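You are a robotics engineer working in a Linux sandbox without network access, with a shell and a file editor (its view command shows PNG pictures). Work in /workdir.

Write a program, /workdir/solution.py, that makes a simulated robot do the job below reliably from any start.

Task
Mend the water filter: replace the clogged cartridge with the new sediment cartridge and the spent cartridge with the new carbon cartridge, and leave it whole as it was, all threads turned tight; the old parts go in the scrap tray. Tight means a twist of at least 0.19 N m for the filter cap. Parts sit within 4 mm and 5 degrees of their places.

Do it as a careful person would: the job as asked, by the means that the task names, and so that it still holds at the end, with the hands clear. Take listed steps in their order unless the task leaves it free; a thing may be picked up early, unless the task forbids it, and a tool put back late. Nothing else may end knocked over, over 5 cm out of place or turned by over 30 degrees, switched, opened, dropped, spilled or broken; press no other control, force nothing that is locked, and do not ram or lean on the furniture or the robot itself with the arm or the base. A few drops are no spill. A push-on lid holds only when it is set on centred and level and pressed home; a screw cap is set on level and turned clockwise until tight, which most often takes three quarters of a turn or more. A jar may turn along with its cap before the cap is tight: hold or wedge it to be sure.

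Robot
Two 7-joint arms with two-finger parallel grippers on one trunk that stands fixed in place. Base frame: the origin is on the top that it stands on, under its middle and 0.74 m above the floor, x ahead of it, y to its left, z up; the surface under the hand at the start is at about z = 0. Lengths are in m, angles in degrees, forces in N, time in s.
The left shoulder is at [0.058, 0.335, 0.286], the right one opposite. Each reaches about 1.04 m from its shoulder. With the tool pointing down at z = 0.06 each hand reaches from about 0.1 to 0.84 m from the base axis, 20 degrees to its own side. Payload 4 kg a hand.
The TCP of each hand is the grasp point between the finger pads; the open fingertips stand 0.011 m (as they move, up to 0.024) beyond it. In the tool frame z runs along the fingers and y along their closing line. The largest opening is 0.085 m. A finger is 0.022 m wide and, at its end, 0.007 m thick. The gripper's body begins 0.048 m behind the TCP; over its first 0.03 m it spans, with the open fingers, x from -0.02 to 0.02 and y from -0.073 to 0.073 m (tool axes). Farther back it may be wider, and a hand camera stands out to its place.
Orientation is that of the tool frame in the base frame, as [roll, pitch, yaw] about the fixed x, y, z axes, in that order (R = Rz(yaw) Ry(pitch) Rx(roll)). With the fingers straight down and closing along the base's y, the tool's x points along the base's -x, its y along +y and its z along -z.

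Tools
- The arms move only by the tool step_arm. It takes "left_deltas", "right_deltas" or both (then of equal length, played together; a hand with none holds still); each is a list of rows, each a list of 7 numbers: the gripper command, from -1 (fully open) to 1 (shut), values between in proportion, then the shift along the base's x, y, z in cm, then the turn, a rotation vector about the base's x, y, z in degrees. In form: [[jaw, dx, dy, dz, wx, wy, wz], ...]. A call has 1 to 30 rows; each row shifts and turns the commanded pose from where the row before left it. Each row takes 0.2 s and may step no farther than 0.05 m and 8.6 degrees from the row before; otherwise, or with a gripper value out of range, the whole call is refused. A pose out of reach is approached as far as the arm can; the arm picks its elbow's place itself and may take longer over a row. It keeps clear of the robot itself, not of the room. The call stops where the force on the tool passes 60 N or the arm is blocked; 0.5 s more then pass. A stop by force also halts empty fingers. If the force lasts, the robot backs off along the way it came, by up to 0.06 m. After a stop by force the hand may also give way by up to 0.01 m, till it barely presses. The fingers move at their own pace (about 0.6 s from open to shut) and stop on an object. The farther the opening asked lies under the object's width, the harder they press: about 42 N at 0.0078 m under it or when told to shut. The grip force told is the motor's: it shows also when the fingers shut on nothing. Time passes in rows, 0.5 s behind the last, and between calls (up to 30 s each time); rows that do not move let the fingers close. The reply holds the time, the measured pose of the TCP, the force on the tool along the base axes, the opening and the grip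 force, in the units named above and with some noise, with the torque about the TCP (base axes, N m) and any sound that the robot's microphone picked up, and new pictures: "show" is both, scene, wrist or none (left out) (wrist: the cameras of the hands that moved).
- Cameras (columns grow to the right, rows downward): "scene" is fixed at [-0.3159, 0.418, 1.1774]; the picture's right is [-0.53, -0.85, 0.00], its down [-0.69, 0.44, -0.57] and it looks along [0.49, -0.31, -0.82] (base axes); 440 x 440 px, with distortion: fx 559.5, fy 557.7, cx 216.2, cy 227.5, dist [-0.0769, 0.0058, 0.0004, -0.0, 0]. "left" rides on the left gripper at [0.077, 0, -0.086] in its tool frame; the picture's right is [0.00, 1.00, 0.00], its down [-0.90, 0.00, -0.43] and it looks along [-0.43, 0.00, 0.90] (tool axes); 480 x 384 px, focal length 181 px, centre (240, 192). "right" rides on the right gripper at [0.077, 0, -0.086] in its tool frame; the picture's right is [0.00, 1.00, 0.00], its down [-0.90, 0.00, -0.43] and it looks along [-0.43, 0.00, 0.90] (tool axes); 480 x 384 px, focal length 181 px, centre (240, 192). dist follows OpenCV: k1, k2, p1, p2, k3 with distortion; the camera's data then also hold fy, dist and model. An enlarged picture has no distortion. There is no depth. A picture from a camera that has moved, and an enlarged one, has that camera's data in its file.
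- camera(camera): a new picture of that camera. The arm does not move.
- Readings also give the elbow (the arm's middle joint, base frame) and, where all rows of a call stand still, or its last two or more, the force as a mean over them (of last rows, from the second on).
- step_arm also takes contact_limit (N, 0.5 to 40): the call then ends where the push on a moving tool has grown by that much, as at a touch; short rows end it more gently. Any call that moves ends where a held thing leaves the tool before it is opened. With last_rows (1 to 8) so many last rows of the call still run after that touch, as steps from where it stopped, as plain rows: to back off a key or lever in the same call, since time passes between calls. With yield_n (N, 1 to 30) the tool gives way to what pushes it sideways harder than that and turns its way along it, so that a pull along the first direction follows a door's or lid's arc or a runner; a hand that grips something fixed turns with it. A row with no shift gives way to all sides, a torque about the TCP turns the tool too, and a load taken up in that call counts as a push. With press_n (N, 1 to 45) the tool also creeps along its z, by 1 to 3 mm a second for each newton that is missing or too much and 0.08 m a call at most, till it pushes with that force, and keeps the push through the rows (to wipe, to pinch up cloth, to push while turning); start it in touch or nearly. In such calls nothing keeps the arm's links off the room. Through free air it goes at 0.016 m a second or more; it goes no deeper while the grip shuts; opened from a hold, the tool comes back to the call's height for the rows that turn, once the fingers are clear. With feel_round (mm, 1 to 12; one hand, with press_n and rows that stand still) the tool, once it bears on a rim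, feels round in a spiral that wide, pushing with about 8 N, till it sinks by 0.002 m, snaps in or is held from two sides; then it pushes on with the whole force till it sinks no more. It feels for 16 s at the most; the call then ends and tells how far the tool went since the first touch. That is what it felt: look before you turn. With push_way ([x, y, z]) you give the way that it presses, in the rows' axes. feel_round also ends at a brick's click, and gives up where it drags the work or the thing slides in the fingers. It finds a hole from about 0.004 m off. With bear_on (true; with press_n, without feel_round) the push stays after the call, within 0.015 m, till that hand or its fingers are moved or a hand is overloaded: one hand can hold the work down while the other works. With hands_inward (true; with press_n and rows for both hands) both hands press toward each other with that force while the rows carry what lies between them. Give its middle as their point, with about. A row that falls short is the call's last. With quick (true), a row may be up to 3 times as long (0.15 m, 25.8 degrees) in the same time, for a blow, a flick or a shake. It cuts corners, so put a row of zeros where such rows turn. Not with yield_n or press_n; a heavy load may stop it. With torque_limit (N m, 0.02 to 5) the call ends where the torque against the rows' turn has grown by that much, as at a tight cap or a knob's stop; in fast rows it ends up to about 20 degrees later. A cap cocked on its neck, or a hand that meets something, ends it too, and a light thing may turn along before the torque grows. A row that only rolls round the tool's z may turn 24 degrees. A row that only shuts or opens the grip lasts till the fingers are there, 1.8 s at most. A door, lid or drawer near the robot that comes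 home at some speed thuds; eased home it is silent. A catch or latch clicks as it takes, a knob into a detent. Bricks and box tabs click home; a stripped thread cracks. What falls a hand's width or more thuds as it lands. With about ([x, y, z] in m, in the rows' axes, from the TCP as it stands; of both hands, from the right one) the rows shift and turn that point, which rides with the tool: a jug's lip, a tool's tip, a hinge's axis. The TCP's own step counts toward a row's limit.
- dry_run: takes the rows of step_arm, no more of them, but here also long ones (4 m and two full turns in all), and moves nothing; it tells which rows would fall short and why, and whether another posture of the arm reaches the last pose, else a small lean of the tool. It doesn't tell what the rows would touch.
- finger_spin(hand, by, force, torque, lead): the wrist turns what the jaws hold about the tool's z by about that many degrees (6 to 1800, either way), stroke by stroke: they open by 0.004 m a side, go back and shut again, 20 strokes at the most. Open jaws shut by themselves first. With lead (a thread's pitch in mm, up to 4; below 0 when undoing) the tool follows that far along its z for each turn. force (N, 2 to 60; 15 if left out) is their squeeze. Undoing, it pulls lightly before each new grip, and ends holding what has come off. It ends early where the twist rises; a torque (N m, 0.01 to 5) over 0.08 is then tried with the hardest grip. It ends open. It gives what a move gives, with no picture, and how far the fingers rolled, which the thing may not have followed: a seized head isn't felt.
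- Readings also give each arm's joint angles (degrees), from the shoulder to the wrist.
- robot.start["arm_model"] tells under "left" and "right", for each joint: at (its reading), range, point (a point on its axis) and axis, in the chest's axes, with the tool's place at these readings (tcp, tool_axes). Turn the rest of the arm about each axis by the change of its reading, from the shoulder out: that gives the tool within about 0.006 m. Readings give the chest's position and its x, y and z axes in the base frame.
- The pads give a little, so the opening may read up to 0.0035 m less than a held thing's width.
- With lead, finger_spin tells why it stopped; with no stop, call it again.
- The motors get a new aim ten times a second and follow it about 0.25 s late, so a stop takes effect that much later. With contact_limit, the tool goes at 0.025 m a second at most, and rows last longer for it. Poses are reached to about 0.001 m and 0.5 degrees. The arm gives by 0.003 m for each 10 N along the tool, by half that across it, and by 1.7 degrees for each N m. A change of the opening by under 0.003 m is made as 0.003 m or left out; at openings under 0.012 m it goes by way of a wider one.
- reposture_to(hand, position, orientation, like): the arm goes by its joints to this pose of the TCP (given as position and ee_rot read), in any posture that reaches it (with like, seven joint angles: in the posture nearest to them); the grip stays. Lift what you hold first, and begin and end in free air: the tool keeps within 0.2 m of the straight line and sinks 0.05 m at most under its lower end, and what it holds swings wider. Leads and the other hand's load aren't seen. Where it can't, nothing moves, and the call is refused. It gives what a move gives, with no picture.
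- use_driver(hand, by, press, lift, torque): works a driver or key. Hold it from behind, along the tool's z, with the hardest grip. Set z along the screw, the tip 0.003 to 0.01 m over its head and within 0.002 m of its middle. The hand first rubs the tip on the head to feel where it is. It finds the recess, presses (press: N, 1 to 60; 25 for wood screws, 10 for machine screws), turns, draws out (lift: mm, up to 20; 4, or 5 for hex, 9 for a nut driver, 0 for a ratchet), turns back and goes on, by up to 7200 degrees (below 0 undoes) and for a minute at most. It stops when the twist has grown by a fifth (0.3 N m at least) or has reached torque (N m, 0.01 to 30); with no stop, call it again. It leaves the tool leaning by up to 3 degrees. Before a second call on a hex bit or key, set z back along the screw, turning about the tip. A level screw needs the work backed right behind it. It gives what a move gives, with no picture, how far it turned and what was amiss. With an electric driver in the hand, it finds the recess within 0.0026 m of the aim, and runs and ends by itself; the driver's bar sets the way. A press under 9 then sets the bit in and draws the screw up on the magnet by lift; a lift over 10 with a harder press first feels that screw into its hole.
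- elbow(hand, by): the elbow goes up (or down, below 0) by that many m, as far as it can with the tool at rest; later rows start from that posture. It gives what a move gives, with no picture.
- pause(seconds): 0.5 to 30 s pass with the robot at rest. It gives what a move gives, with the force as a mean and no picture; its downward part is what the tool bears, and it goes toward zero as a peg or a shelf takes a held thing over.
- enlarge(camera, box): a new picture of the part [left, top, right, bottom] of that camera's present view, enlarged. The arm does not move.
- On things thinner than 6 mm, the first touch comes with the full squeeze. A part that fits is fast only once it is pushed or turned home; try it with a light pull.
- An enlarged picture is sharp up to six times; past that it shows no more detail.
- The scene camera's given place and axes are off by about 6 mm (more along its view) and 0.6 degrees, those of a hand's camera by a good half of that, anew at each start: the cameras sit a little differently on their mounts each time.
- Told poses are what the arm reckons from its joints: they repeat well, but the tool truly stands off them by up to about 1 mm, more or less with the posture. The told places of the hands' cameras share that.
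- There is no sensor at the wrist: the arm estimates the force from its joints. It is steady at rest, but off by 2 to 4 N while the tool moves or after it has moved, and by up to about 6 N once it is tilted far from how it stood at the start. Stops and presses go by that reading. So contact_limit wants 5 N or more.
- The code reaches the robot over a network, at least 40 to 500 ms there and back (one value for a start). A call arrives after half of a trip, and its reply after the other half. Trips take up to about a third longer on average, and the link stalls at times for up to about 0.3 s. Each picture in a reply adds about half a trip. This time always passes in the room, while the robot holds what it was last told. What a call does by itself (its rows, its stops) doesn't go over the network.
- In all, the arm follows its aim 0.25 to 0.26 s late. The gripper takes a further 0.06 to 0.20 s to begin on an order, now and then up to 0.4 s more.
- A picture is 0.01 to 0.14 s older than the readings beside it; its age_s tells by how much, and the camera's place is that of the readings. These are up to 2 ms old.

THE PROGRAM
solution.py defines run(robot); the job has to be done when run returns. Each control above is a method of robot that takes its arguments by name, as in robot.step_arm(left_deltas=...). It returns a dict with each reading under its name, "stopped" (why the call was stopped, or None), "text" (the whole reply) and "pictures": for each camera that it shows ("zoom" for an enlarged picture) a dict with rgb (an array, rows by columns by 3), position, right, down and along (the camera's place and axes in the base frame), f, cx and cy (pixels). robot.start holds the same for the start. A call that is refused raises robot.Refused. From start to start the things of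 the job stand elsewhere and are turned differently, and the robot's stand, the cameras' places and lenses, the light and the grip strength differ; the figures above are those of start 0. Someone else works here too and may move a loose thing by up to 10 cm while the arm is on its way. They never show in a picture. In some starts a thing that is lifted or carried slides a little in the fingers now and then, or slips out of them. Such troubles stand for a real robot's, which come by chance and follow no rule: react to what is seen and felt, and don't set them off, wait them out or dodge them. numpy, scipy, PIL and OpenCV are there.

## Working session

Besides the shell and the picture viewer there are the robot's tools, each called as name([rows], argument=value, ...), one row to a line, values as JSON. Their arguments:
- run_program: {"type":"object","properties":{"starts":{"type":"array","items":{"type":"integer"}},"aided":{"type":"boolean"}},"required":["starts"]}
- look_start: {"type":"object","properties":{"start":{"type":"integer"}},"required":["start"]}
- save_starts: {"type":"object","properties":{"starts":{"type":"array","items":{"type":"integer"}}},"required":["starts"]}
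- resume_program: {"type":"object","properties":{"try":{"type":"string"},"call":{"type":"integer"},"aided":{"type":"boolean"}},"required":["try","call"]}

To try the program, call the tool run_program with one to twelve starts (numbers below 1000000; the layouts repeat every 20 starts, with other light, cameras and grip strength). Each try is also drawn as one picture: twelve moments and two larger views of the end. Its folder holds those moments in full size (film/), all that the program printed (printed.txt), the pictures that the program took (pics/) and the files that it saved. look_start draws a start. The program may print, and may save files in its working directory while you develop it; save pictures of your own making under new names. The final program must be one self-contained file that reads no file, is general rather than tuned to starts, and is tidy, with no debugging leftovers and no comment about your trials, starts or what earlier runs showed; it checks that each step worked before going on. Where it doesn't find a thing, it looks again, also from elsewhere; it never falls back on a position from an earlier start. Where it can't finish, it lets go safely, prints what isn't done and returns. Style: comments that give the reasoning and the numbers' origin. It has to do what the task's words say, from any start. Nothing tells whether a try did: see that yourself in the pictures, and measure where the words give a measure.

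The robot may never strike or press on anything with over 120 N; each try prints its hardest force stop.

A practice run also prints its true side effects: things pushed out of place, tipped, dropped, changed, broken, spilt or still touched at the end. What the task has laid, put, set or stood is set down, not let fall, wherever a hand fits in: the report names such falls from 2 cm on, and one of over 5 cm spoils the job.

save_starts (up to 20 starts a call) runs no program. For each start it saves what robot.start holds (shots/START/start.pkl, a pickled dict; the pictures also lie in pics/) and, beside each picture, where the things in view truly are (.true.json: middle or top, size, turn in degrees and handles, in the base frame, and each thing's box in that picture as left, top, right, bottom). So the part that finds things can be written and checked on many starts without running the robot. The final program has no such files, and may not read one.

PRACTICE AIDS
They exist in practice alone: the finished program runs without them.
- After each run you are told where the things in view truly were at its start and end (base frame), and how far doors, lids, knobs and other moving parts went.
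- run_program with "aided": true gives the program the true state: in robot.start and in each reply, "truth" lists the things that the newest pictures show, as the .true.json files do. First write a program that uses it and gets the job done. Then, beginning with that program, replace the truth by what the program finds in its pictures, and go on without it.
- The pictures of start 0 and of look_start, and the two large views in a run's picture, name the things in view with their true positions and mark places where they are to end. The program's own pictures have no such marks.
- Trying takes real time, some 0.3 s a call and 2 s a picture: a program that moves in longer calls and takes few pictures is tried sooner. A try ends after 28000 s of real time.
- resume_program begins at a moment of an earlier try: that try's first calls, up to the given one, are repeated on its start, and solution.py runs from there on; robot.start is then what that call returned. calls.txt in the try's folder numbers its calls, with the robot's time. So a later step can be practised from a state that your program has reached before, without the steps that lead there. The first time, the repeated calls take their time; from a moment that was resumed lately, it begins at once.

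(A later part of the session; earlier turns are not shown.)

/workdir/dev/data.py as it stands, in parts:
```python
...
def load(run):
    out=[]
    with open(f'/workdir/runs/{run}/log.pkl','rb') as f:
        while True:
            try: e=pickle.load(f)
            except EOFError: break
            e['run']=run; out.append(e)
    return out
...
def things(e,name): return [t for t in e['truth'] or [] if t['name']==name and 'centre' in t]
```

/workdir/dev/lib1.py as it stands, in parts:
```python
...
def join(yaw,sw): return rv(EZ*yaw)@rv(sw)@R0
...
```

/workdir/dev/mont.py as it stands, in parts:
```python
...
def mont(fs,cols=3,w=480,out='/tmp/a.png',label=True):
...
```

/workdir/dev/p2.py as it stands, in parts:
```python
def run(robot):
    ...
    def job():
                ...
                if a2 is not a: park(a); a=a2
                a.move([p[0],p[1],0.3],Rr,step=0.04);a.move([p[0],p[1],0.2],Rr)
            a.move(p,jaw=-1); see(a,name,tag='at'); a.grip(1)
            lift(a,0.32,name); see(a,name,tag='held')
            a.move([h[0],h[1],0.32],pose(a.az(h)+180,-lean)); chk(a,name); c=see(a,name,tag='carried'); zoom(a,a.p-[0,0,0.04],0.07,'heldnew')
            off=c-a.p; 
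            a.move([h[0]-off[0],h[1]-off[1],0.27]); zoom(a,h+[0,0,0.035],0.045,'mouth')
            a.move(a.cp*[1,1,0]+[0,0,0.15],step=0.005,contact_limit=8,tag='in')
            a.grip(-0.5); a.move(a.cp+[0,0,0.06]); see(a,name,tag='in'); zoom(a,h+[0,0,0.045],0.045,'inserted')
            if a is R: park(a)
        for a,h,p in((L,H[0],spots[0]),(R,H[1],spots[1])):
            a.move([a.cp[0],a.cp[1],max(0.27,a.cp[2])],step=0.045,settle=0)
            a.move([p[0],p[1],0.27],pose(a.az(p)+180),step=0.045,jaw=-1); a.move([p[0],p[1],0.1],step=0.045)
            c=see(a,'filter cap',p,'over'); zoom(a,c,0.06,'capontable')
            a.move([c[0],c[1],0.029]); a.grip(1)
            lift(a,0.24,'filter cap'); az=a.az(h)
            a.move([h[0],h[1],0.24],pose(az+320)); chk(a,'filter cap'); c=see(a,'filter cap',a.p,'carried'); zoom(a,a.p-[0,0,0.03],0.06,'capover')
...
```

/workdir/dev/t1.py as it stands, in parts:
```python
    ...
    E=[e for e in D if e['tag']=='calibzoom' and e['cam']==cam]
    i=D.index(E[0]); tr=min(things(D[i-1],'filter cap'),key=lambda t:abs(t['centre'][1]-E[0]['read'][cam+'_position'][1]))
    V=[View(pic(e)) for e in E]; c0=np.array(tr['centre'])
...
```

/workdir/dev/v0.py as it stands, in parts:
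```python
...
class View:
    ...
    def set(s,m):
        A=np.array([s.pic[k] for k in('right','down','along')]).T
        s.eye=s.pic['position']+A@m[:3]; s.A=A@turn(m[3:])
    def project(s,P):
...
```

```bash
mkdir -p /workdir/src && cd /workdir && cat > src/a_vision.py <<'E'
"""Mends the water filter in the order of its leaflet: caps off, old cartridges out, new ones in, caps on.

The parts are all cylinders of known size. Each is found by its colours in a wide picture of a hand camera and then
measured by its edges in an enlarged one. Every step starts by looking where its part is now, so a step that has
gone wrong (a part moved, slid or slipped) is simply taken again. Lengths are in m, angles in degrees.
"""
import cv2
import numpy as np
from scipy.optimize import least_squares
from scipy.spatial.transform import Rotation

UP = np.array([0.0, 0.0, 1.0])

# Sizes of the product, measured in pictures. Heights are over the table.
CAP_RADIUS, CAP_LENGTH, CAP_BEVEL = 0.029, 0.046, 0.003
CARTRIDGE_RADIUS, CARTRIDGE_LENGTH, CARTRIDGE_BEVEL, HOLE_RADIUS = 0.0195, 0.125, 0.0012, 0.006
PLATE_HALF, PLATE_TOP, PLATE_AHEAD = np.array([0.065, 0.115]), 0.034, 0.010
HOUSING_OFFSET = 0.058                      # of each housing from their common middle
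BORE_RADIUS, NECK_RADIUS, NECK_TOP = 0.0222, 0.0237, 0.135
COLLAR_RADIUS, COLLAR_TOP = 0.029, 0.123
SEATED = 0.1005                             # middle of a cartridge on its seat
CAP_HOME = COLLAR_TOP + CAP_LENGTH / 2      # middle of a cap that is screwed down
PITCH, THREAD_TURNS = 0.003, 3
CAP_SET_ON = CAP_HOME + PITCH * THREAD_TURNS
TRAY_HALF, TRAY_RIM, TRAY_FLOOR = np.array([0.095, 0.100]), 0.035, 0.004
LEAFLET_HALF, LEAFLET_TOP, LEAFLET_SLOPE = np.array([0.097, 0.210]), 0.265, 1.6

# Colours as (red over green, blue over green, lightness), in logarithms and relative to the table's wood in the
# same picture: that takes out the light and the camera's cast.
COLOURS = {'wood': (0, 0, 0), 'white': (-0.19, 0.33, 0.15), 'grey': (-0.08, 0.27, -0.7), 'black': (-0.13, 0.29, -1.3),
           'blue': (-0.55, 0.77, -0.3), 'red': (0.76, 0.28, -0.35), 'green': (-1.0, -0.07, -0.3),
           'brown': (0.3, -0.16, -0.95), 'olive': (-0.36, 0.14, 0.0)}


# ------------------------------------------------------------------------------------------------------ geometry

def unit(vector):
    return vector / np.maximum(np.linalg.norm(vector, axis=-1, keepdims=True), 1e-9)


def turn(vector):
    """The rotation matrix of a rotation vector in degrees."""
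    return Rotation.from_rotvec(vector, degrees=True).as_matrix()


def swing(start, end):
    """The shortest rotation vector that turns one unit vector into another."""
    axis = np.cross(start, end)
    return unit(axis) * np.degrees(np.arctan2(np.linalg.norm(axis), start @ end))


def at_height(point, z):
    return np.array([point[0], point[1], z])


def apart(a, b):
    """Distance as seen from above."""
    return np.linalg.norm(np.asarray(a)[..., :2] - np.asarray(b)[..., :2], axis=-1)


def grid(*ranges):
    """All combinations of the values, one to a row."""
    return np.stack(np.meshgrid(*ranges, indexing='ij'), -1).reshape(-1, len(ranges)).astype(float)


def span(half, step):
    """Values from -half to half, zero among them."""
    return np.linspace(-half, half, 2 * max(1, round(half / step)) + 1)


def border(half, z):
    """Points round a level rectangle, about 2 cm apart."""
    return np.vstack([grid(span(half[0], 0.02), [-half[1], half[1]], [z]),
                      grid([-half[0], half[0]], span(half[1], 0.02), [z])])


def circle(centre, axis, first, radius, angles):
    """Points and tangents of circles; the angles are in radians from the direction `first`."""
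    spoke = np.cos(angles) * first + np.sin(angles) * np.cross(axis, first)
    return centre + radius * spoke, np.cross(axis, spoke)


def ring(centre, axis, radius, count):
    first = unit(np.cross(axis, [0.36, 0.48, 0.8]))      # any direction that is never a part's axis
    return circle(centre, axis, first, radius, np.linspace(0, 2 * np.pi, count, endpoint=False)[:, None])


def joined(curves):
    return tuple(np.concatenate(column, axis=-2) for column in zip(*curves))


def silhouette(eye, centre, axis, radius, low, high, count):
    """Points and tangents round the outline that cylinders show to the eye. They reach from low to high."""
    height = np.sum((eye - centre) * axis, -1, keepdims=True)
    across = eye - centre - height * axis
    graze = np.arccos(radius / np.maximum(np.linalg.norm(across, axis=-1, keepdims=True), 1.001 * radius))
    share = np.linspace(-0.92, 0.92, count)[:, None]
    curves = []
    for level, face_seen in ((high, height > high), (low, height < low)):
        # Where the end face shows, its far rim is the outline, otherwise its near rim.
        angles = np.where(face_seen, np.pi + share * (np.pi - graze), share * graze)
        curves.append(circle(centre + level * axis, axis, unit(across), radius, angles))
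    for side in (1, -1):
        levels = (high + low + share[::2] * (high - low)) / 2
        points = circle(centre + levels * axis, axis, unit(across), radius, side * graze)[0]
        curves.append((points, np.broadcast_to(axis, points.shape)))
    return joined(curves)


# ------------------------------------------------------------------------------------------------------ pictures

class View:
    """One picture of a hand camera, with the place that it was taken from."""

    def __init__(self, picture, mount, opening):
        self.picture = picture
        self.opening = opening
        self.rgb = cv2.GaussianBlur(picture['rgb'].astype(np.float32), (0, 0), 0.8)
        self.middle = np.array([picture['cx'], picture['cy']]) - 0.5     # pixels are counted by their middles
        self.labels = None
        self.held = []
        self.remount(mount)
        self.cover([])

    def remount(self, mount):
        """Corrects the told place by the camera's own shift and turn on its mount."""
        told = np.array([self.picture[key] for key in ('right', 'down', 'along')]).T
        self.eye = self.picture['position'] + told @ mount[:3]
        self.axes = told @ turn(mount[3:])

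    def project(self, points):
        local = (points - self.eye) @ self.axes
        return local[..., :2] / np.maximum(local[..., 2:], 0.01) * self.picture['f'] + self.middle

    def pixel_size(self, point):
        return max((point - self.eye) @ self.axes[:, 2], 0.01) / self.picture['f']

    def cover(self, cylinders):
        """Marks what the gripper and these cylinders (centre, axis, radius, half length) hide."""
        rows, columns = np.indices(self.rgb.shape[:2])
        right, down = (columns - self.middle[0]) / self.picture['f'], (rows - self.middle[1]) / self.picture['f']
        # The fingertips are 0.125 m from the camera; they show from a slope of 0.14 down, the palm from 0.64.
        hidden = (down > 0.64) | (down > 0.1) & (np.abs(right) > (self.opening / 2 - 0.008) / 0.125)
        self.clear = (~hidden).astype(np.uint8)
        for centre, axis, radius, half in [*cylinders, *self.held]:
            rims = np.vstack([ring(centre + end * half * axis, axis, radius, 10)[0] for end in (1, -1)])
            cv2.fillConvexPoly(self.clear, cv2.convexHull(np.round(self.project(rims)).astype(np.int32)), 0)

    def sample(self, image, pixels):
        """The image's values at these pixels, and 1 where they are in sight."""
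        height, width = self.clear.shape
        columns, rows = np.moveaxis(np.round(pixels).astype(int), -1, 0)
        inside = (columns >= 0) & (columns < width) & (rows >= 0) & (rows < height)
        index = np.clip(rows, 0, height - 1), np.clip(columns, 0, width - 1)
        return image[index], self.clear[index] * inside

    def tints(self):
        """Every pixel's colour in the terms of COLOURS."""
        red, green, blue = np.moveaxis(self.rgb + 1, -1, 0)
        # Wide limits round the hue of the wood, which fills most of any wide picture.
        woody = (red > 1.15 * green) & (red < 1.65 * green) & (red > 1.5 * blue) & (red < 4 * blue) & (red > 50)
        wood = np.median(self.rgb[woody] if woody.any() else self.rgb.reshape(-1, 3), axis=0)
        red, green, blue = np.moveaxis(np.log((self.rgb + 8) / (wood + 8)), -1, 0)   # 8 calms the grain in the dark
        return np.stack([red - green, blue - green, (red + green + blue) / 3], -1)

    def share(self, colours, points):
        """For each set of points: the share of those in sight that has one of the colours, and the share in sight."""
        if self.labels is None:
            # Shadows change the lightness, so it counts less than the hue.
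            misses = (self.tints()[..., None, :] - np.array(list(COLOURS.values()), np.float32)) * [1, 1, 0.3]
            self.labels = np.sum(misses ** 2, -1).argmin(-1)
        labels, seen = self.sample(self.labels, self.project(points))
        hits = np.array([name in colours for name in COLOURS])[labels] * seen
        return hits.sum(-1) / np.maximum(seen.sum(-1), 1), seen.mean(-1)

    def normals(self, points, tangents):
        along = unit(self.project(points + 1e-4 * tangents) - self.project(points))
        return along[..., ::-1] * [1, -1]

    def contrast(self, points, tangents, width):
        """For each outline, how clearly the picture changes across it, from 0 to 1."""
        pixels = self.project(points)
        step = self.normals(points, tangents) * max(1.5, width / self.pixel_size(points.reshape(-1, 3).mean(0)))
        (inner, seen), (outer, _) = self.sample(self.rgb, pixels - step), self.sample(self.rgb, pixels + step)
        change = np.linalg.norm(outer - inner, axis=-1) / (np.linalg.norm(outer + inner, axis=-1) / 2 + 20)
        return np.sum(np.tanh(change / 0.2) * seen, -1) / np.maximum(seen.sum(-1), 1)

    def edges(self, points, tangents, reach):
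        """The sharpest edge within reach of each point: its pixel, its normal and a weight (0 if hidden or faint)."""
        pixels, normals = self.project(points), self.normals(points, tangents)
        steps = span(max(2.0, reach / self.pixel_size(points.mean(0))) + 1.5, 0.5)
        line = (pixels[:, None] + steps[:, None] * normals[:, None]).astype(np.float32)
        profile = cv2.remap(self.rgb, line[..., 0], line[..., 1], cv2.INTER_LINEAR, borderMode=cv2.BORDER_REPLICATE)
        slope = np.linalg.norm(profile[:, 4:] - profile[:, :-4], axis=-1)
        peak = slope[:, 1:-1].argmax(1) + 1
        before, best, after = (slope[np.arange(len(peak)), peak + shift] for shift in (-1, 0, 1))
        between = np.clip((before - after) / 2 / np.minimum(before - 2 * best + after, -1e-6), -1, 1)
        found = pixels + (steps[peak + 2] + between * (steps[1] - steps[0]))[:, None] * normals
        # The grain makes slopes of up to about 3 grey levels.
        return found, normals, np.clip((best - 3) / 8, 0, 1) * self.sample(self.rgb, pixels)[1]


def fit_edges(views, outline, spread, reach):
    """Adjusts some numbers, which start at zero and are expected within `spread`, till outline(view, numbers) lies on
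    edges in all the views. Returns them and the share of the outline in sight that has an edge right under it."""
    spread = np.asarray(spread, float)
    scaled = np.zeros(len(spread))

    def misses(scaled):
        for view, (found, normals, weights) in zip(views, edges):
            points = outline(view, scaled * spread)[0]
            miss = np.sum((view.project(points) - found) * normals, -1) * view.pixel_size(points.mean(0))
            yield miss / 0.0002, weights, view.sample(view.rgb, view.project(points))[1]

    def costs(scaled):
        # An edge is good to about 0.2 mm; one that is much farther off belongs to something else and counts less.
        return np.concatenate([weights * np.arcsinh(miss) for miss, weights, _ in misses(scaled)] + [scaled])

    for narrowing in (1, 0.6, 0.35, 0.2):
        edges = [view.edges(*outline(view, scaled * spread), reach * narrowing) for view in views]
        scaled = least_squares(costs, scaled, diff_step=None, max_nfev=20).x
    edges = [view.edges(*outline(view, scaled * spread), 0.0012) for view in views]
    miss, weights, seen = map(np.concatenate, zip(*misses(scaled)))
    return scaled * spread, np.sum((np.abs(miss) < 2.5) * (weights > 0.2)) / max(seen.sum(), len(seen) / 3)


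# -------------------------------------------------------------------------------------------------------- things

class Part:
    """A cap or a cartridge. Its axis points to its top, which is a cap's closed end."""

    def __init__(self, name, colours):
        self.name, self.colours = name, colours
        self.is_cap = name == 'cap'
        self.radius, self.half, self.bevel = ((CAP_RADIUS, CAP_LENGTH / 2, CAP_BEVEL) if self.is_cap else
                                              (CARTRIDGE_RADIUS, CARTRIDGE_LENGTH / 2, CARTRIDGE_BEVEL))
        self.centre, self.axis = None, UP

    def outline(self, eye, centre, axis):
        """The edges by which it is measured: its silhouette and, in a cartridge, the hole in the nearer end."""
        low = -self.half if self.is_cap else self.bevel - self.half
        curves = [silhouette(eye, centre, axis, self.radius, low, self.half - self.bevel, 25)]
        if not self.is_cap:
            end = np.sign(np.sum((eye - centre) * axis, -1, keepdims=True))
            curves.append(ring(centre + end * self.half * axis, axis, HOLE_RADIUS, 16))
        return joined(curves)

    def likeness(self, view, centres, axes, margin):
        """How well each pose has the part's colours just inside its outline and none just outside, up to 1."""
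        def share(change):
            half = self.half + change
            return view.share(self.colours, silhouette(view.eye, centres[:, None], axes[:, None],
                                                       self.radius + change, -half, half, 9)[0])
        (core, seen), (inside, _), (outside, seen_outside) = share(-self.radius / 2), share(-margin), share(margin)
        return np.where((seen > 0.55) & (seen_outside > 0.4), (core + inside) / 2 - outside, np.nan)

    def search(self, view, centres, axes):
        """The best of these poses, improved nearby: (likeness, centre, axis)."""
        likely = view.share(self.colours, centres[:, None] + self.half / 2 * np.array([[1], [-1]]) * axes[:, None])[0]
        centres, axes = centres[likely > 0], axes[likely > 0]
        if not len(centres):
            return 0, None, None
        best = np.nan_to_num(self.likeness(view, centres, axes, 0.006)).argmax()
        steps = grid(span(0.008, 0.002), span(0.008, 0.002), [0] if axes[best, 2] > 0.99 else span(9, 3))
        centres, axes = centres[best] + steps * [1, 1, 0], turn(steps * UP) @ axes[best]
        best = np.nan_to_num(self.likeness(view, centres, axes, 0.002)).argmax()
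        return np.nan_to_num(self.likeness(view, centres[[best]], axes[[best]], 0.005)[0]), centres[best], axes[best]

    def measure(self, view, centres, axes, shift, tilt):
        """Fits the edges, starting from the best of these poses, from which it may be off by `shift` (along x, y, z)
        and `tilt`. Returns (share of the outline found, centre, axis)."""
        best = view.contrast(*self.outline(view.eye, centres[:, None], axes[:, None]), 0.001).argmax()
        centre, axis = centres[best], axes[best]

        def pose(numbers):
            return centre + numbers[:3], turn(numbers[3:]) @ axis
        numbers, quality = fit_edges([view], lambda _, x: self.outline(view.eye, *pose(x)), [*shift, *[tilt] * 3], 0.002)
        return quality, *pose(numbers)

    def columns(self):
        """The room that it takes, as upright columns (x, y, radius, top)."""
        levels = [0] if abs(self.axis[2]) > 0.99 else span(self.half - self.radius / 2, 0.02)
        rise = self.half if len(levels) == 1 else self.radius
        return np.array([[*point[:2], self.radius, point[2] + rise]
                         for point in self.centre + np.outer(levels, self.axis)])


class Fixture:
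    """The filter, the tray or the leaflet: something that stands on the table with a place and a turn.

    `shape` is the room that it takes, as columns (x, y, radius, top). `inside` are points that show its colours,
    `outside` points beside it that do not."""

    def __init__(self, name, colours, shape, inside, outside):
        self.name, self.colours, self.shape, self.inside, self.outside = name, colours, shape, inside, outside
        self.centre, self.yaw = None, 0.0

    def placed(self, points, poses=None):
        """Its own points in the base frame, for its present pose or for each of the poses (x, y, yaw)."""
        poses = np.array([*self.centre[:2], self.yaw]) if poses is None else poses
        return points @ np.swapaxes(turn(poses * UP), -1, -2) + (poses * [1, 1, 0])[..., None, :]

    def likeness(self, view, poses):
        inside, seen = view.share(self.colours, self.placed(self.inside, poses))
        outside, seen_outside = view.share(self.colours, self.placed(self.outside, poses))
        return np.where((seen > 0.6) & (seen_outside > 0.6), inside - outside, np.nan)

    def search(self, view, poses):
        """The best of these poses, improved nearby: (likeness, pose)."""
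        pose = poses[np.nan_to_num(self.likeness(view, poses)).argmax()]
        poses = pose + grid(span(0.024, 0.003), span(0.024, 0.003), span(8, 2))
        scores = np.nan_to_num(self.likeness(view, poses))
        return scores.max(), poses[scores >= scores.max() - 0.02].mean(0)

    def columns(self):
        return np.column_stack([self.placed(self.shape[:, :3] * [1, 1, 0])[:, :2], self.shape[:, 2:]])


def slab(half, top):
    """Columns that fill a rectangle."""
    return grid(span(half[0] - 0.01, 0.02), span(half[1] - 0.01, 0.02), [0.014], [top])


def make_filter():
    """Its origin is between the housings; x points to the tap."""
    ahead = np.array([PLATE_AHEAD, 0, 0])
    housings = grid([0], [HOUSING_OFFSET, -HOUSING_OFFSET], [COLLAR_RADIUS], [NECK_TOP])
    tap = grid([0.056, 0.075, 0.095, 0.112], [0], [0.012], [0.115])
    inlet = [[PLATE_AHEAD, 0.125, 0.012, 0.025]]
    shape = np.vstack([slab(PLATE_HALF, PLATE_TOP) + [*ahead, 0], housings, tap, inlet])
    return Fixture('filter', ('white', 'blue'), shape, border(PLATE_HALF - 0.008, PLATE_TOP) + ahead,
                   border(PLATE_HALF + 0.018, PLATE_TOP / 2) + ahead)


def make_tray():
    rim = np.array([[x, y, 0.008, TRAY_RIM] for x, y, _ in border(TRAY_HALF - 0.003, 0)])
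    return Fixture('tray', ('red',), rim, border(TRAY_HALF - 0.010, TRAY_RIM), border(TRAY_HALF + 0.016, TRAY_RIM / 2))


def make_leaflet():
    """It faces along its own -x and leans back from its foot."""
    def face(depths, ys):
        return np.array([[depth - LEAFLET_HALF[0], y, depth * LEAFLET_SLOPE] for depth, y in grid(depths, ys)])
    shape = slab(LEAFLET_HALF, 0)
    shape[:, 3] = np.minimum((shape[:, 0] + LEAFLET_HALF[0] + 0.01) * LEAFLET_SLOPE, LEAFLET_TOP)
    depths, width = np.linspace(0.01, 0.09, 8), LEAFLET_HALF[1]
    inside = np.vstack([face([0.01], span(width - 0.01, 0.02)), face(depths, [0.01 - width, width - 0.01])])
    outside = np.vstack([face([-0.012], span(width, 0.02)), face(depths, [-0.015 - width, width + 0.015])])
    outside[:, 2] = np.maximum(outside[:, 2], 0)
    return Fixture('leaflet', ('white',), shape, inside, outside)
E
cat > dev/tv1.py <<'E'
import sys,json,glob,pickle,time; sys.path[:0]=['src','dev']
from a_vision import *; from data import *
np.set_printoptions(precision=1,suppress=True,linewidth=170)
def truth(i):
    T={}
    for f in glob.glob(f'/workdir/shots/{i}/pics/*.true.json'):
        for t in json.load(open(f))['things']:
            if 'centre' in t: T[t['name']+(str(round(t['centre'][1],2)) if t['name']=='filter cap' else '')]=t
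    return T
def cyl(cols,m=0.008): return [(np.array([x,y,t/2]),UP,r+m,t/2+m) for x,y,r,t in cols]
for i in range(20):
    s=pickle.load(open(f'shots/{i}/start.pkl','rb')); T=truth(i); o=[]; t0=time.time()
    V=[View(s['pictures'][c],np.zeros(6),0.085) for c in('left','right')]
    F=[make_filter(),make_tray(),make_leaflet()]
    for f,n,off,yaws in zip(F,('water filter','scrap tray','leaflet'),([.028,.009],[0,0],[0,0]),(range(-90,90,10),range(-45,45,10),range(-40,41,10))):
        res=[f.search(v,grid(np.arange(.1,.8,.02),np.arange(-.6,.6,.02),yaws)) for v in V]
        sc,p=max(res,key=lambda r:r[0]); f.centre=at_height(p,0); f.yaw=p[2]
        o.append('%s %.2f %.2f %s %.0f'%(f.name[0],res[0][0],res[1][0],(p[:2]+off-T[n]['centre'][:2])*1000,p[2]-T[n]['yaw']-90))
    for v in V: v.cover(cyl(np.vstack([F[0].columns(),F[2].columns()])))
    for n,c in(('sediment cartridge',('white',)),('carbon cartridge',('black','green'))):
        P=Part(n,c); C=grid(np.arange(0,.75,.008),np.arange(-.6,.65,.008),[.0625])
        res=[P.search(v,C,np.tile(UP,(len(C),1))) for v in V]
        o.append(n[0]+' '+' '.join('%.2f/%.0f'%(r[0],apart(r[1],T[n]['centre'])*1000 if r[1] is not None else -1) for r in res))
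    print(i,' | '.join(o),'%.1f'%(time.time()-t0))
E
python3 dev/tv1.py
```

```text
0 f 0.68 0.93 [-2.5 13.5] 1 | t 0.00 0.61 [16.2 -5.8] 11 | l 1.00 1.00 [0.2 4.1] -0 | s 0.47/410 0.38/709 | c 0.46/8 1.00/19 1.4
1 f 0.90 0.94 [5.  2.2] -1 | t 0.98 1.00 [3.6 4.4] -1 | l 1.00 1.00 [ 3.2 -3.6] 0 | s 0.86/7 0.17/618 | c 0.73/14 0.20/75 1.6
2 f 0.92 0.92 [ 1.6 -4.6] 0 | t 0.36 1.00 [-0.1  1.5] -0 | l 1.00 1.00 [ 0.2 -3.9] 0 | s 1.00/7 1.00/2 | c 0.88/6 0.84/4 1.4
3 f 0.90 0.92 [-8. 10.] 2 | t 0.94 1.00 [-6.3  3.7] 0 | l 1.00 1.00 [-1.6  5.1] 0 | s 1.00/8 0.95/12 | c 0.75/7 0.70/13 1.3
4 f 0.92 0.94 [ -4. -10.] -2 | t 1.00 1.00 [-5.7  0. ] -4 | l 1.00 1.00 [-4.8 -1.3] 0 | s 1.00/5 0.40/825 | c 0.80/7 0.00/38 1.3
5 f 0.77 0.93 [-0.5  0. ] 1 | t 0.00 0.58 [67.5 -1.2] -0 | l 1.00 1.00 [ 1.5 10. ] 0 | s 0.96/6 0.32/104 | c 0.24/45 0.29/867 1.3
6 f 0.92 0.87 [ 1. -4.] 1 | t 1.00 1.00 [  2. -20.] -1 | l 1.00 1.00 [-0.4 -5.1] 1 | s 1.00/7 0.10/732 | c 0.46/10 0.00/45 1.3
7 f 0.94 0.92 [-1. -2.] -1 | t 0.32 1.00 [1.9 0. ] -0 | l 1.00 1.00 [-0.5 -0.3] 1 | s 0.82/1 1.00/4 | c 0.96/4 0.82/2 1.2
8 f 0.81 0.94 [1.5 5.5] 1 | t 1.00 1.00 [-8. -7.] 1 | l 0.81 1.00 [  4. -16.] -2 | s 0.65/56 1.00/4 | c 1.00/3 0.00/-1 1.3
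9 f 0.88 0.83 [0.3 5.1] -1 | t 0.94 1.00 [-6.2 -2.9] -0 | l 1.00 1.00 [1.4 0.7] -0 | s 1.00/1 0.39/339 | c 0.95/6 0.86/862 1.2
10 f 0.93 0.94 [ 2.  -7.5] -1 | t 0.39 1.00 [1.2 0.1] 0 | l 1.00 1.00 [-0.8 -2.3] -1 | s 0.44/738 0.11/658 | c 0.91/4 0.30/100 1.3
11 f 0.92 0.92 [-3.6  2.1] -2 | t 0.73 1.00 [-1.  4.] -0 | l 1.00 0.54 [-4.5  0.5] 0 | s 1.00/4 1.00/4 | c 0.98/6 0.80/8 1.2
12 f 0.67 0.88 [0. 0.] 0 | t 0.00 1.00 [ 0. -4.] -1 | l 1.00 1.00 [-2.2 12.4] 0 | s 0.18/588 0.37/863 | c 0.88/4 0.82/6 1.2
13 f 0.80 0.92 [ 4.2 -3. ] -2 | t 0.87 1.00 [ 0.5 -0.9] -0 | l 1.00 1.00 [-14.    4.5] -1 | s 1.00/11 0.72/13 | c 0.80/10 1.00/9 1.2
14 f 0.92 0.94 [ 7. -1.] 0 | t 0.91 1.00 [-1.  3.] 0 | l 1.00 1.00 [-1.5  1.3] -0 | s 1.00/3 1.00/0 | c 0.00/-1 0.00/-1 1.2
15 f 0.92 0.71 [-0.5 -0.5] -3 | t 0.87 1.00 [-7.9  6.7] 0 | l 1.00 1.00 [ 1.9 -3.6] -1 | s 1.00/2 0.32/784 | c 0.98/1 0.80/783 1.3
16 f 0.97 0.92 [10. -4.] -2 | t 0.00 1.00 [ 3.6 -4.2] 0 | l 0.50 1.00 [ 5.  -1.2] 0 | s 1.00/6 0.33/99 | c 0.76/13 0.89/4 1.2
17 f 0.93 0.83 [-8. -4.] -2 | t 0.12 1.00 [-3.9 -0.3] 0 | l 0.97 1.00 [0.1 0.3] -1 | s 0.26/392 0.18/369 | c 0.00/-1 0.23/707 1.3
18 f 1.00 0.88 [-2.6 -9.6] -2 | t 0.00 1.00 [-7.5 -0.3] 0 | l 0.71 1.00 [-4.9 -2.7] 1 | s 0.93/3 0.21/113 | c 1.00/5 0.74/15 1.4
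19 f 0.92 0.92 [-4.9  1.9] -0 | t 0.87 1.00 [-2. -1.] -1 | l 0.91 0.81 [-14.   -0.5] -4 | s 1.00/5 1.00/8 | c 0.93/5 0.30/113 1.2
```

```bash
cd /workdir && cat > dev/tv2.py <<'E'
import sys,json,glob,pickle,time; sys.path[:0]=['src','dev']
from a_vision import *; from data import *; from mont import mont
np.set_printoptions(precision=1,suppress=True,linewidth=170)
M=pickle.load(open('dev/mounts.pkl','rb'))
def view(e):
    m=M[e['run'],e['cam']].copy(); m[3:]=np.degrees(m[3:]); return View(pic(e),m,e['read'][e['cam']+'_opening'])
def draw(v,P,z=1):
    im=np.ascontiguousarray(v.picture['rgb'][...,::-1]); im[v.clear==0]//=2
    for p in v.project(P): cv2.circle(im,(int(p[0]*16),int(p[1]*16)),16,(0,255,0),-1,cv2.LINE_AA,4)
    return im
def plate(eye,mid,yaw,half,z):
    A=turn(UP*yaw); e=(eye-mid)@A-[PLATE_AHEAD,0,0]; C=[]
    for k in(0,1):
        for s in(1,-1):
            if s*e[k]<half[k]-0.005:
                P=np.zeros((15,3)); P[:,k]=s*half[k]; P[:,1-k]=np.linspace(-1,1,15)*(half[1-k]-.012); P[:,2]=z
                C.append(((P+[PLATE_AHEAD,0,0])@A.T+mid,np.tile(A[:,1-k],(15,1))))
    return joined(C)
if __name__=='__main__':
  for i in range(1,7):
    D=load(f'010_start{i}'); c=things(D[0],'water filter') or things(D[1],'water filter'); mid=np.array([c[0]['centre'][0]-.028,c[0]['centre'][1]-.009,0])
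    V=[view(e) for e in D if not e['zoom'] and e['tag'].startswith('calib')]
    def ol(v,x):
        return plate(v.eye,mid+[x[0],x[1],0],0,PLATE_HALF,PLATE_TOP)
    sides={}
    def ol(v,x):
        P,T=plate(v.eye,mid,0,PLATE_HALF,PLATE_TOP); q=P-mid-[PLATE_AHEAD,0,0]; k=np.abs(T[:,0])<.5
        return P+[x[0],x[1],x[4]]+np.where(k[:,None],np.sign(q)*[x[2],0,0],np.sign(q)*[0,x[3],0]),T
    print(i,*[np.array(a)*b for a,b in zip(fit_edges(V,ol,[.003]*5,.004),(1000,100))])
E
python3 dev/tv2.py
```

```text
1 [-0.  -0.2 -1.3 -1.3 -1.3] 40.0
2 [ 0.2 -0.1 -0.4  0.3 -4.1] 25.938566552901023
3 [-0.7  0.1 -0.2 -0.1 -3.6] 26.262626262626267
4 [-0.   0.3 -1.1 -0.7 -1.7] 33.666666666666664
5 [ 0.  -0.2 -0.7 -1.  -3.1] 36.87707641196013
6 [ 0.   0.4  0.3  1.3 -6.4] 31.818181818181817
```

```bash
cd /workdir && cat > /tmp/s.py <<'E'
import sys; sys.path[:0]=['src','dev']
from tv2 import *
ims=[]
for i in(1,2):
    D=load(f'010_start{i}'); c=things(D[0],'water filter') or things(D[1],'water filter'); mid=np.array([c[0]['centre'][0]-.028,c[0]['centre'][1]-.009,0])
    for e in [e for e in D if e['tag'].startswith('calib')][:3:2]+[e for e in D if e['tag'].startswith('calib')][9:10]:
        v=view(e); ims.append(draw(v,plate(v.eye,mid,0,PLATE_HALF,PLATE_TOP)[0]))
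mont(ims,3,640)
E
python3 /tmp/s.py
```

```text
(no output)
```

View /tmp/a.png

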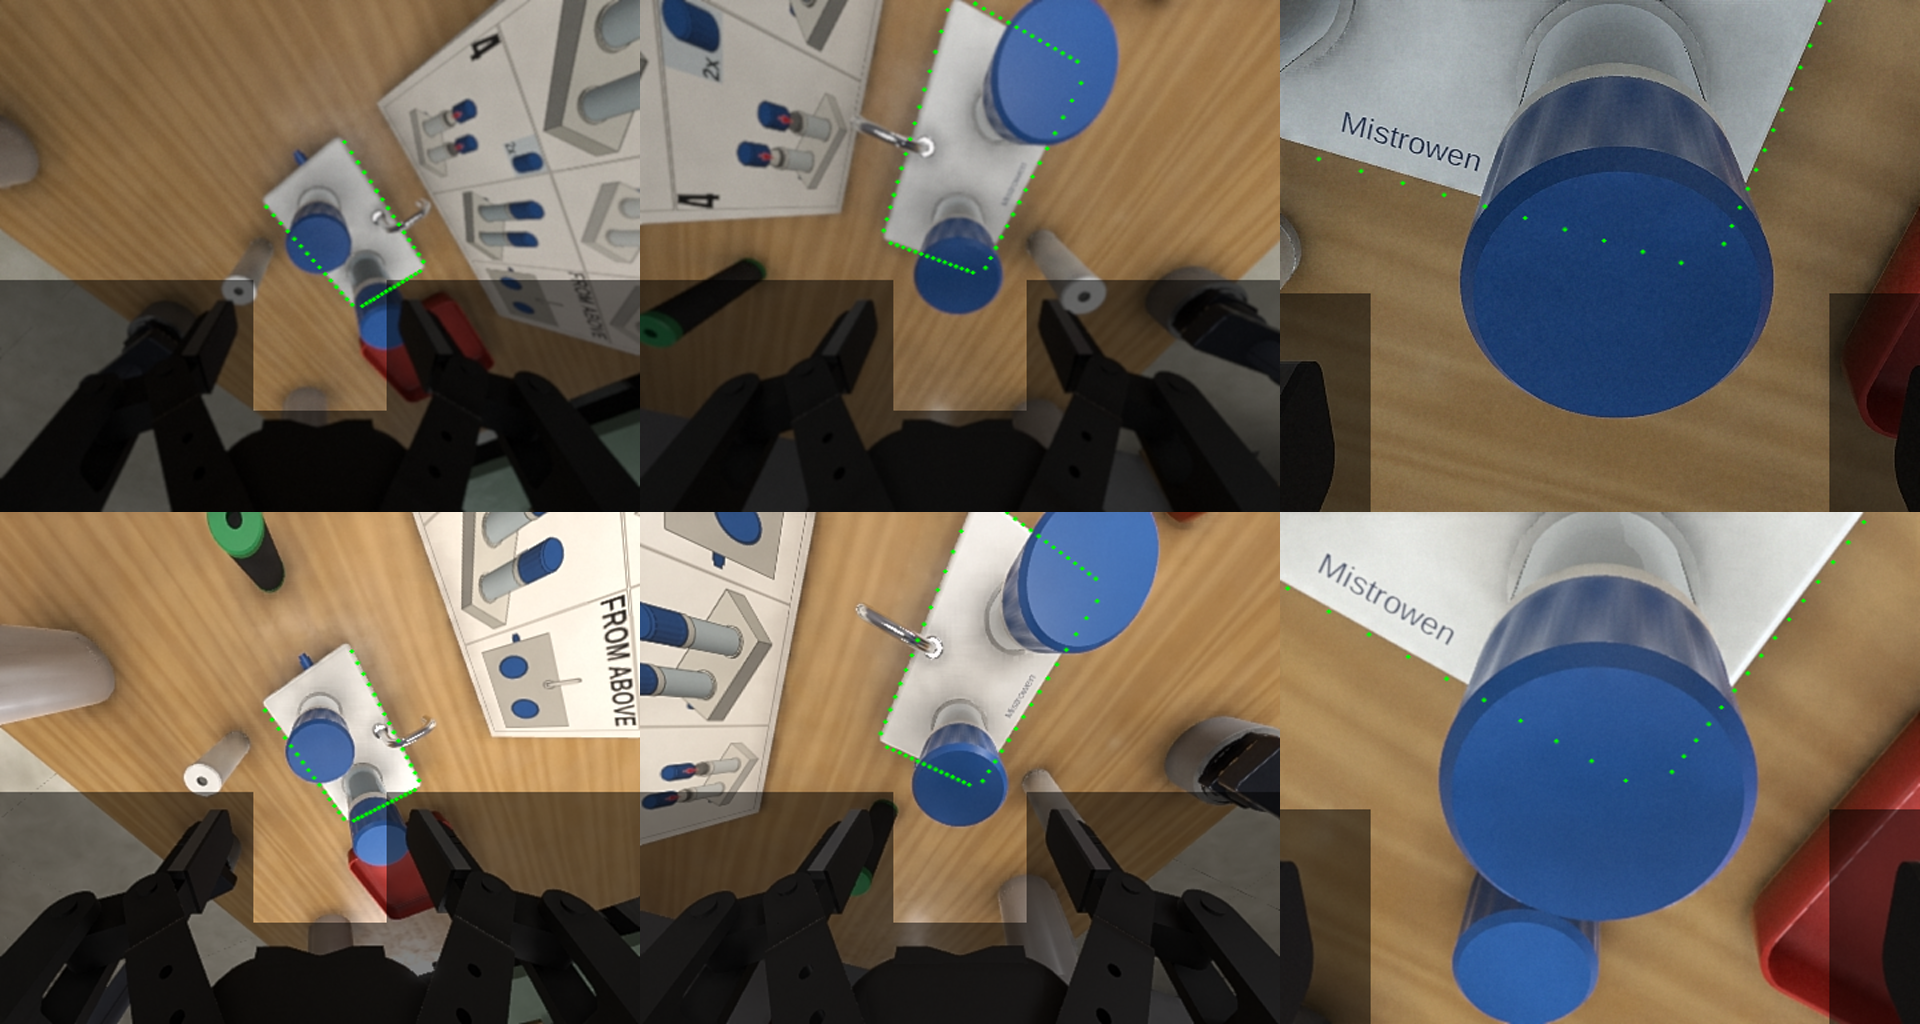

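```bash
cd /workdir && cat > dev/tv3.py <<'E'
import sys; sys.path[:0]=['src','dev']
from tv2 import *
def mouth(eye,c):
    return joined([ring(at_height(c,NECK_TOP),UP,BORE_RADIUS,32),ring(at_height(c,NECK_TOP),UP,NECK_RADIUS,32),silhouette(eye,at_height(c,COLLAR_TOP),UP,COLLAR_RADIUS,-0.004,0,17)])
def near_truth(D,k,names,ref):
    for j in(k-1,k-2,k+1,k-3,k+2):
        if j<len(D) and D[j]['truth'] and not D[j]['zoom']:
            ts=[t for n in names for t in things(D[j],n)]
            if ts: return min(ts,key=lambda t:np.linalg.norm(np.array(t['centre'])-ref))
CN=[n+' cartridge' for n in('sediment','carbon','clogged','spent')]
rng=np.random.default_rng(0); ims=[]
if __name__=='__main__':
  for i in range(1,7):
    D=load(f'010_start{i}'); c=things(D[0],'water filter') or things(D[1],'water filter'); mid=np.array([c[0]['centre'][0]-.028,c[0]['centre'][1]-.009,0]).round(3)
    for k,e in enumerate(D):
        if e['tag'] not in('housing','mouth','old','inserted','capover'): continue
        if i in(2,3) and k>24: continue
        v=view(e); p=np.array(e['read'][e['cam']+'_position']); h=min((mid+[0,s*.058,0] for s in(1,-1)),key=lambda h:apart(h,p))
        cov=[]
        if e['tag'] in('housing','mouth'): cov=[(p-[0,0,.06],UP,.021,.064)]
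        elif e['tag']=='capover': cov=[(p-[0,0,.006],UP,.031,.025),(at_height(h,.15),UP,.021,.015)]
        else: cov=[(at_height(h,.15),UP,.021,.015)]
        v.cover(cov); out=[]
        for t in range(3):
            g=h+[*rng.uniform(-.005,.005,2),0]; C=g+grid(span(.008,.001),span(.008,.001),[0])
            pts=[mouth(v.eye,c) for c in C]; sc=v.contrast(np.array([q[0] for q in pts]),np.array([q[1] for q in pts]),0.0005); c0=C[sc.argmax()]
            x,q=fit_edges([v],lambda _,x:mouth(v.eye,c0+[*x,0]),[.002,.002],.001); c1=c0+[*x,0]
            out.append('%s %s %.2f'%((c0-h)[:2]*1000,(c1-h)[:2]*1000,q))
        print(i,e['tag'],e['cam'][0],' | '.join(out))
        if i in(1,6) : ims.append(draw(v,mouth(v.eye,c1)[0]))
  mont(ims,5,384)
E
python3 dev/tv3.py
```

```text
1 old r [-1.6  0.7] [0.  0.2] 0.56 | [0.4 0.2] [0.  0.2] 0.56 | [0.1 0.1] [0.  0.2] 0.56
1 housing r [1.1 0.3] [0.8 0. ] 0.76 | [0.4 0.4] [0.8 0. ] 0.76 | [1.2 0. ] [0.8 0. ] 0.76
1 old r [0.6 0.3] [ 0.7 -0.1] 0.65 | [ 0.3 -0.2] [ 0.7 -0.1] 0.65 | [-0.4  0.4] [ 0.7 -0.1] 0.64
1 housing r [1.  0.2] [1.3 0. ] 0.81 | [1.3 0.2] [1.3 0. ] 0.81 | [1.7 0.5] [1.3 0. ] 0.81
1 mouth l [-0.8  1.8] [-0.3  0.6] 0.60 | [-1.   1.8] [-0.3  0.6] 0.60 | [-1.1  1.5] [-0.3  0.6] 0.60
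1 inserted l [-1.1  0.9] [-0.3  0.5] 0.63 | [-0.6  1.2] [-0.3  0.5] 0.63 | [-0.7  1.1] [-0.3  0.5] 0.63
1 mouth l [-0.1  0.9] [0.1 0.8] 0.60 | [0.3 0.6] [0.2 0.6] 0.60 | [-0.3  1.2] [-0.  1.] 0.65
1 inserted l [-0.1  0.4] [0.  0.5] 0.63 | [-0.1  0.9] [0.  0.5] 0.65 | [-0.7  1.2] [0.  0.5] 0.65
1 capover l [-0.2 -0.7] [ 0.1 -0.6] 0.60 | [-0.1 -0.6] [ 0.1 -0.6] 0.58 | [-0.2 -1.4] [ 0.1 -0.6] 0.60
1 capover r [ 1.4 -0.5] [ 0.6 -0.2] 0.62 | [ 0.5 -0. ] [ 0.5 -0.2] 0.61 | [ 1.3 -0.5] [ 0.6 -0.2] 0.63
4 old r [-1. -1.] [-1.  -1.2] 0.64 | [-1.1 -1.2] [-1.  -1.2] 0.64 | [-1.  -1.3] [-1.  -1.2] 0.64
4 housing r [-0.  -1.6] [-0.5 -1.4] 0.74 | [-0.3 -0.9] [-0.5 -1.3] 0.74 | [-0.7 -1.7] [-0.5 -1.4] 0.74
4 old r [-2.6 -0.5] [-1.2 -1.1] 0.64 | [-2.  -0.7] [-1.2 -1.1] 0.64 | [-1.8 -1. ] [-1.2 -1.1] 0.64
4 housing r [-1.5 -0.4] [-1.1 -0.7] 0.74 | [-1.4 -1. ] [-1.1 -0.7] 0.74 | [-0.7 -1.1] [-1.1 -0.7] 0.74
4 mouth r [-0.9 -1.7] [-0.6 -0.7] 0.62 | [-0.9 -1.7] [-0.6 -0.7] 0.60 | [-0.9 -1.7] [-0.6 -0.7] 0.62
4 inserted r [-0.7 -1.3] [-0.9 -1.1] 0.60 | [-0.9 -1.4] [-0.9 -1.1] 0.60 | [-1.2 -1.4] [-0.9 -1.1] 0.60
5 old r [-0.5  0.7] [0.3 0.1] 0.57 | [0.9 0.2] [0.3 0.1] 0.56 | [0.8 0.3] [0.3 0.1] 0.56
5 housing r [2.  0.2] [ 1.6 -0. ] 0.76 | [1.7 0.4] [1.6 0. ] 0.76 | [1.4 0.3] [1.6 0. ] 0.76
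5 old r [0.4 0.3] [0.3 0.1] 0.64 | [0.1 0.3] [0.3 0.1] 0.64 | [0.2 0.2] [0.3 0.1] 0.64
5 housing r [1.6 0.1] [ 1.4 -0. ] 0.80 | [ 1.3 -0.3] [ 1.4 -0.1] 0.80 | [ 1.4 -0.3] [ 1.4 -0.1] 0.80
5 mouth l [-0.6  0.3] [-0.2 -0.5] 0.65 | [-0.3 -0.4] [-0.2 -0.5] 0.63 | [-0.4 -0.6] [-0.2 -0.5] 0.65
5 inserted l [-0.1 -0.7] [-0.2 -0.3] 0.67 | [-0.8  0.9] [-0.2 -0.3] 0.67 | [-0.1 -0.5] [-0.2 -0.3] 0.67
5 mouth l [ 0.1 -0.4] [-0.  -0.6] 0.60 | [-0.1 -0.9] [ 0.  -0.6] 0.61 | [ 0.2 -0.7] [-0.  -0.6] 0.60
5 inserted l [-0.4 -0.3] [-0.4 -0.6] 0.74 | [-0.5 -1.1] [-0.4 -0.6] 0.74 | [-0.5 -0.5] [-0.4 -0.6] 0.74
5 capover l [-0.9 -1.9] [-0.4 -1.2] 0.70 | [-0.6 -1.8] [-0.4 -1.2] 0.70 | [-0.8 -1.7] [-0.4 -1.2] 0.70
5 capover r [ 1.1 -0.3] [ 0.7 -0.2] 0.67 | [ 0.8 -0.5] [ 0.7 -0.2] 0.68 | [0.7 0. ] [ 0.7 -0.2] 0.68
6 old r [-0.6 -0.7] [-0.5 -0.8] 0.61 | [-0.4 -0.4] [-0.5 -0.8] 0.61 | [-0.2 -0.7] [-0.5 -0.8] 0.61
6 housing r [ 0.9 -0.2] [ 0.6 -0.5] 0.74 | [ 0.8 -0.9] [ 0.6 -0.5] 0.73 | [ 0.7 -0.4] [ 0.6 -0.5] 0.73
6 old r [-0.2 -0.9] [-0.1 -0.8] 0.67 | [-0.6 -1.1] [-0.1 -0.8] 0.66 | [-4.8  0.8] [-5.1  0.8] 0.71
6 housing r [ 0.8 -0.9] [ 0.7 -0.6] 0.70 | [ 0.7 -0.4] [ 0.7 -0.6] 0.70 | [ 0.3 -0.5] [ 0.7 -0.6] 0.70
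6 mouth l [ 0.6 -0.5] [ 0.2 -0.4] 0.72 | [ 0.4 -0.3] [ 0.2 -0.4] 0.72 | [ 0.1 -0.3] [ 0.2 -0.4] 0.72
6 inserted l [-0.   0.1] [ 0.1 -0. ] 0.67 | [-0.4  0.8] [ 0.1 -0. ] 0.67 | [-0.1  0.3] [ 0.1 -0. ] 0.67
6 mouth l [ 0.2 -0.1] [ 0.7 -0.5] 0.70 | [ 0.8 -0.3] [ 0.7 -0.5] 0.70 | [-9.9  9.7] [-10.6  11.6] 0.34
6 inserted l [-0.2 -0.1] [ 0.2 -0.3] 0.75 | [ 0.2 -0.1] [ 0.2 -0.3] 0.75 | [-0.3 -0. ] [ 0.2 -0.3] 0.75
6 capover l [-0.2 -2. ] [ 0.2 -1.4] 0.68 | [ 0.6 -1.3] [ 0.2 -1.4] 0.68 | [-0.  -1.6] [ 0.2 -1.5] 0.67
6 capover r [-0.2 -0.1] [-0.2 -0.5] 0.61 | [ 0.6 -0.7] [-0.2 -0.4] 0.64 | [-0.1 -0. ] [-0.2 -0.4] 0.64
```

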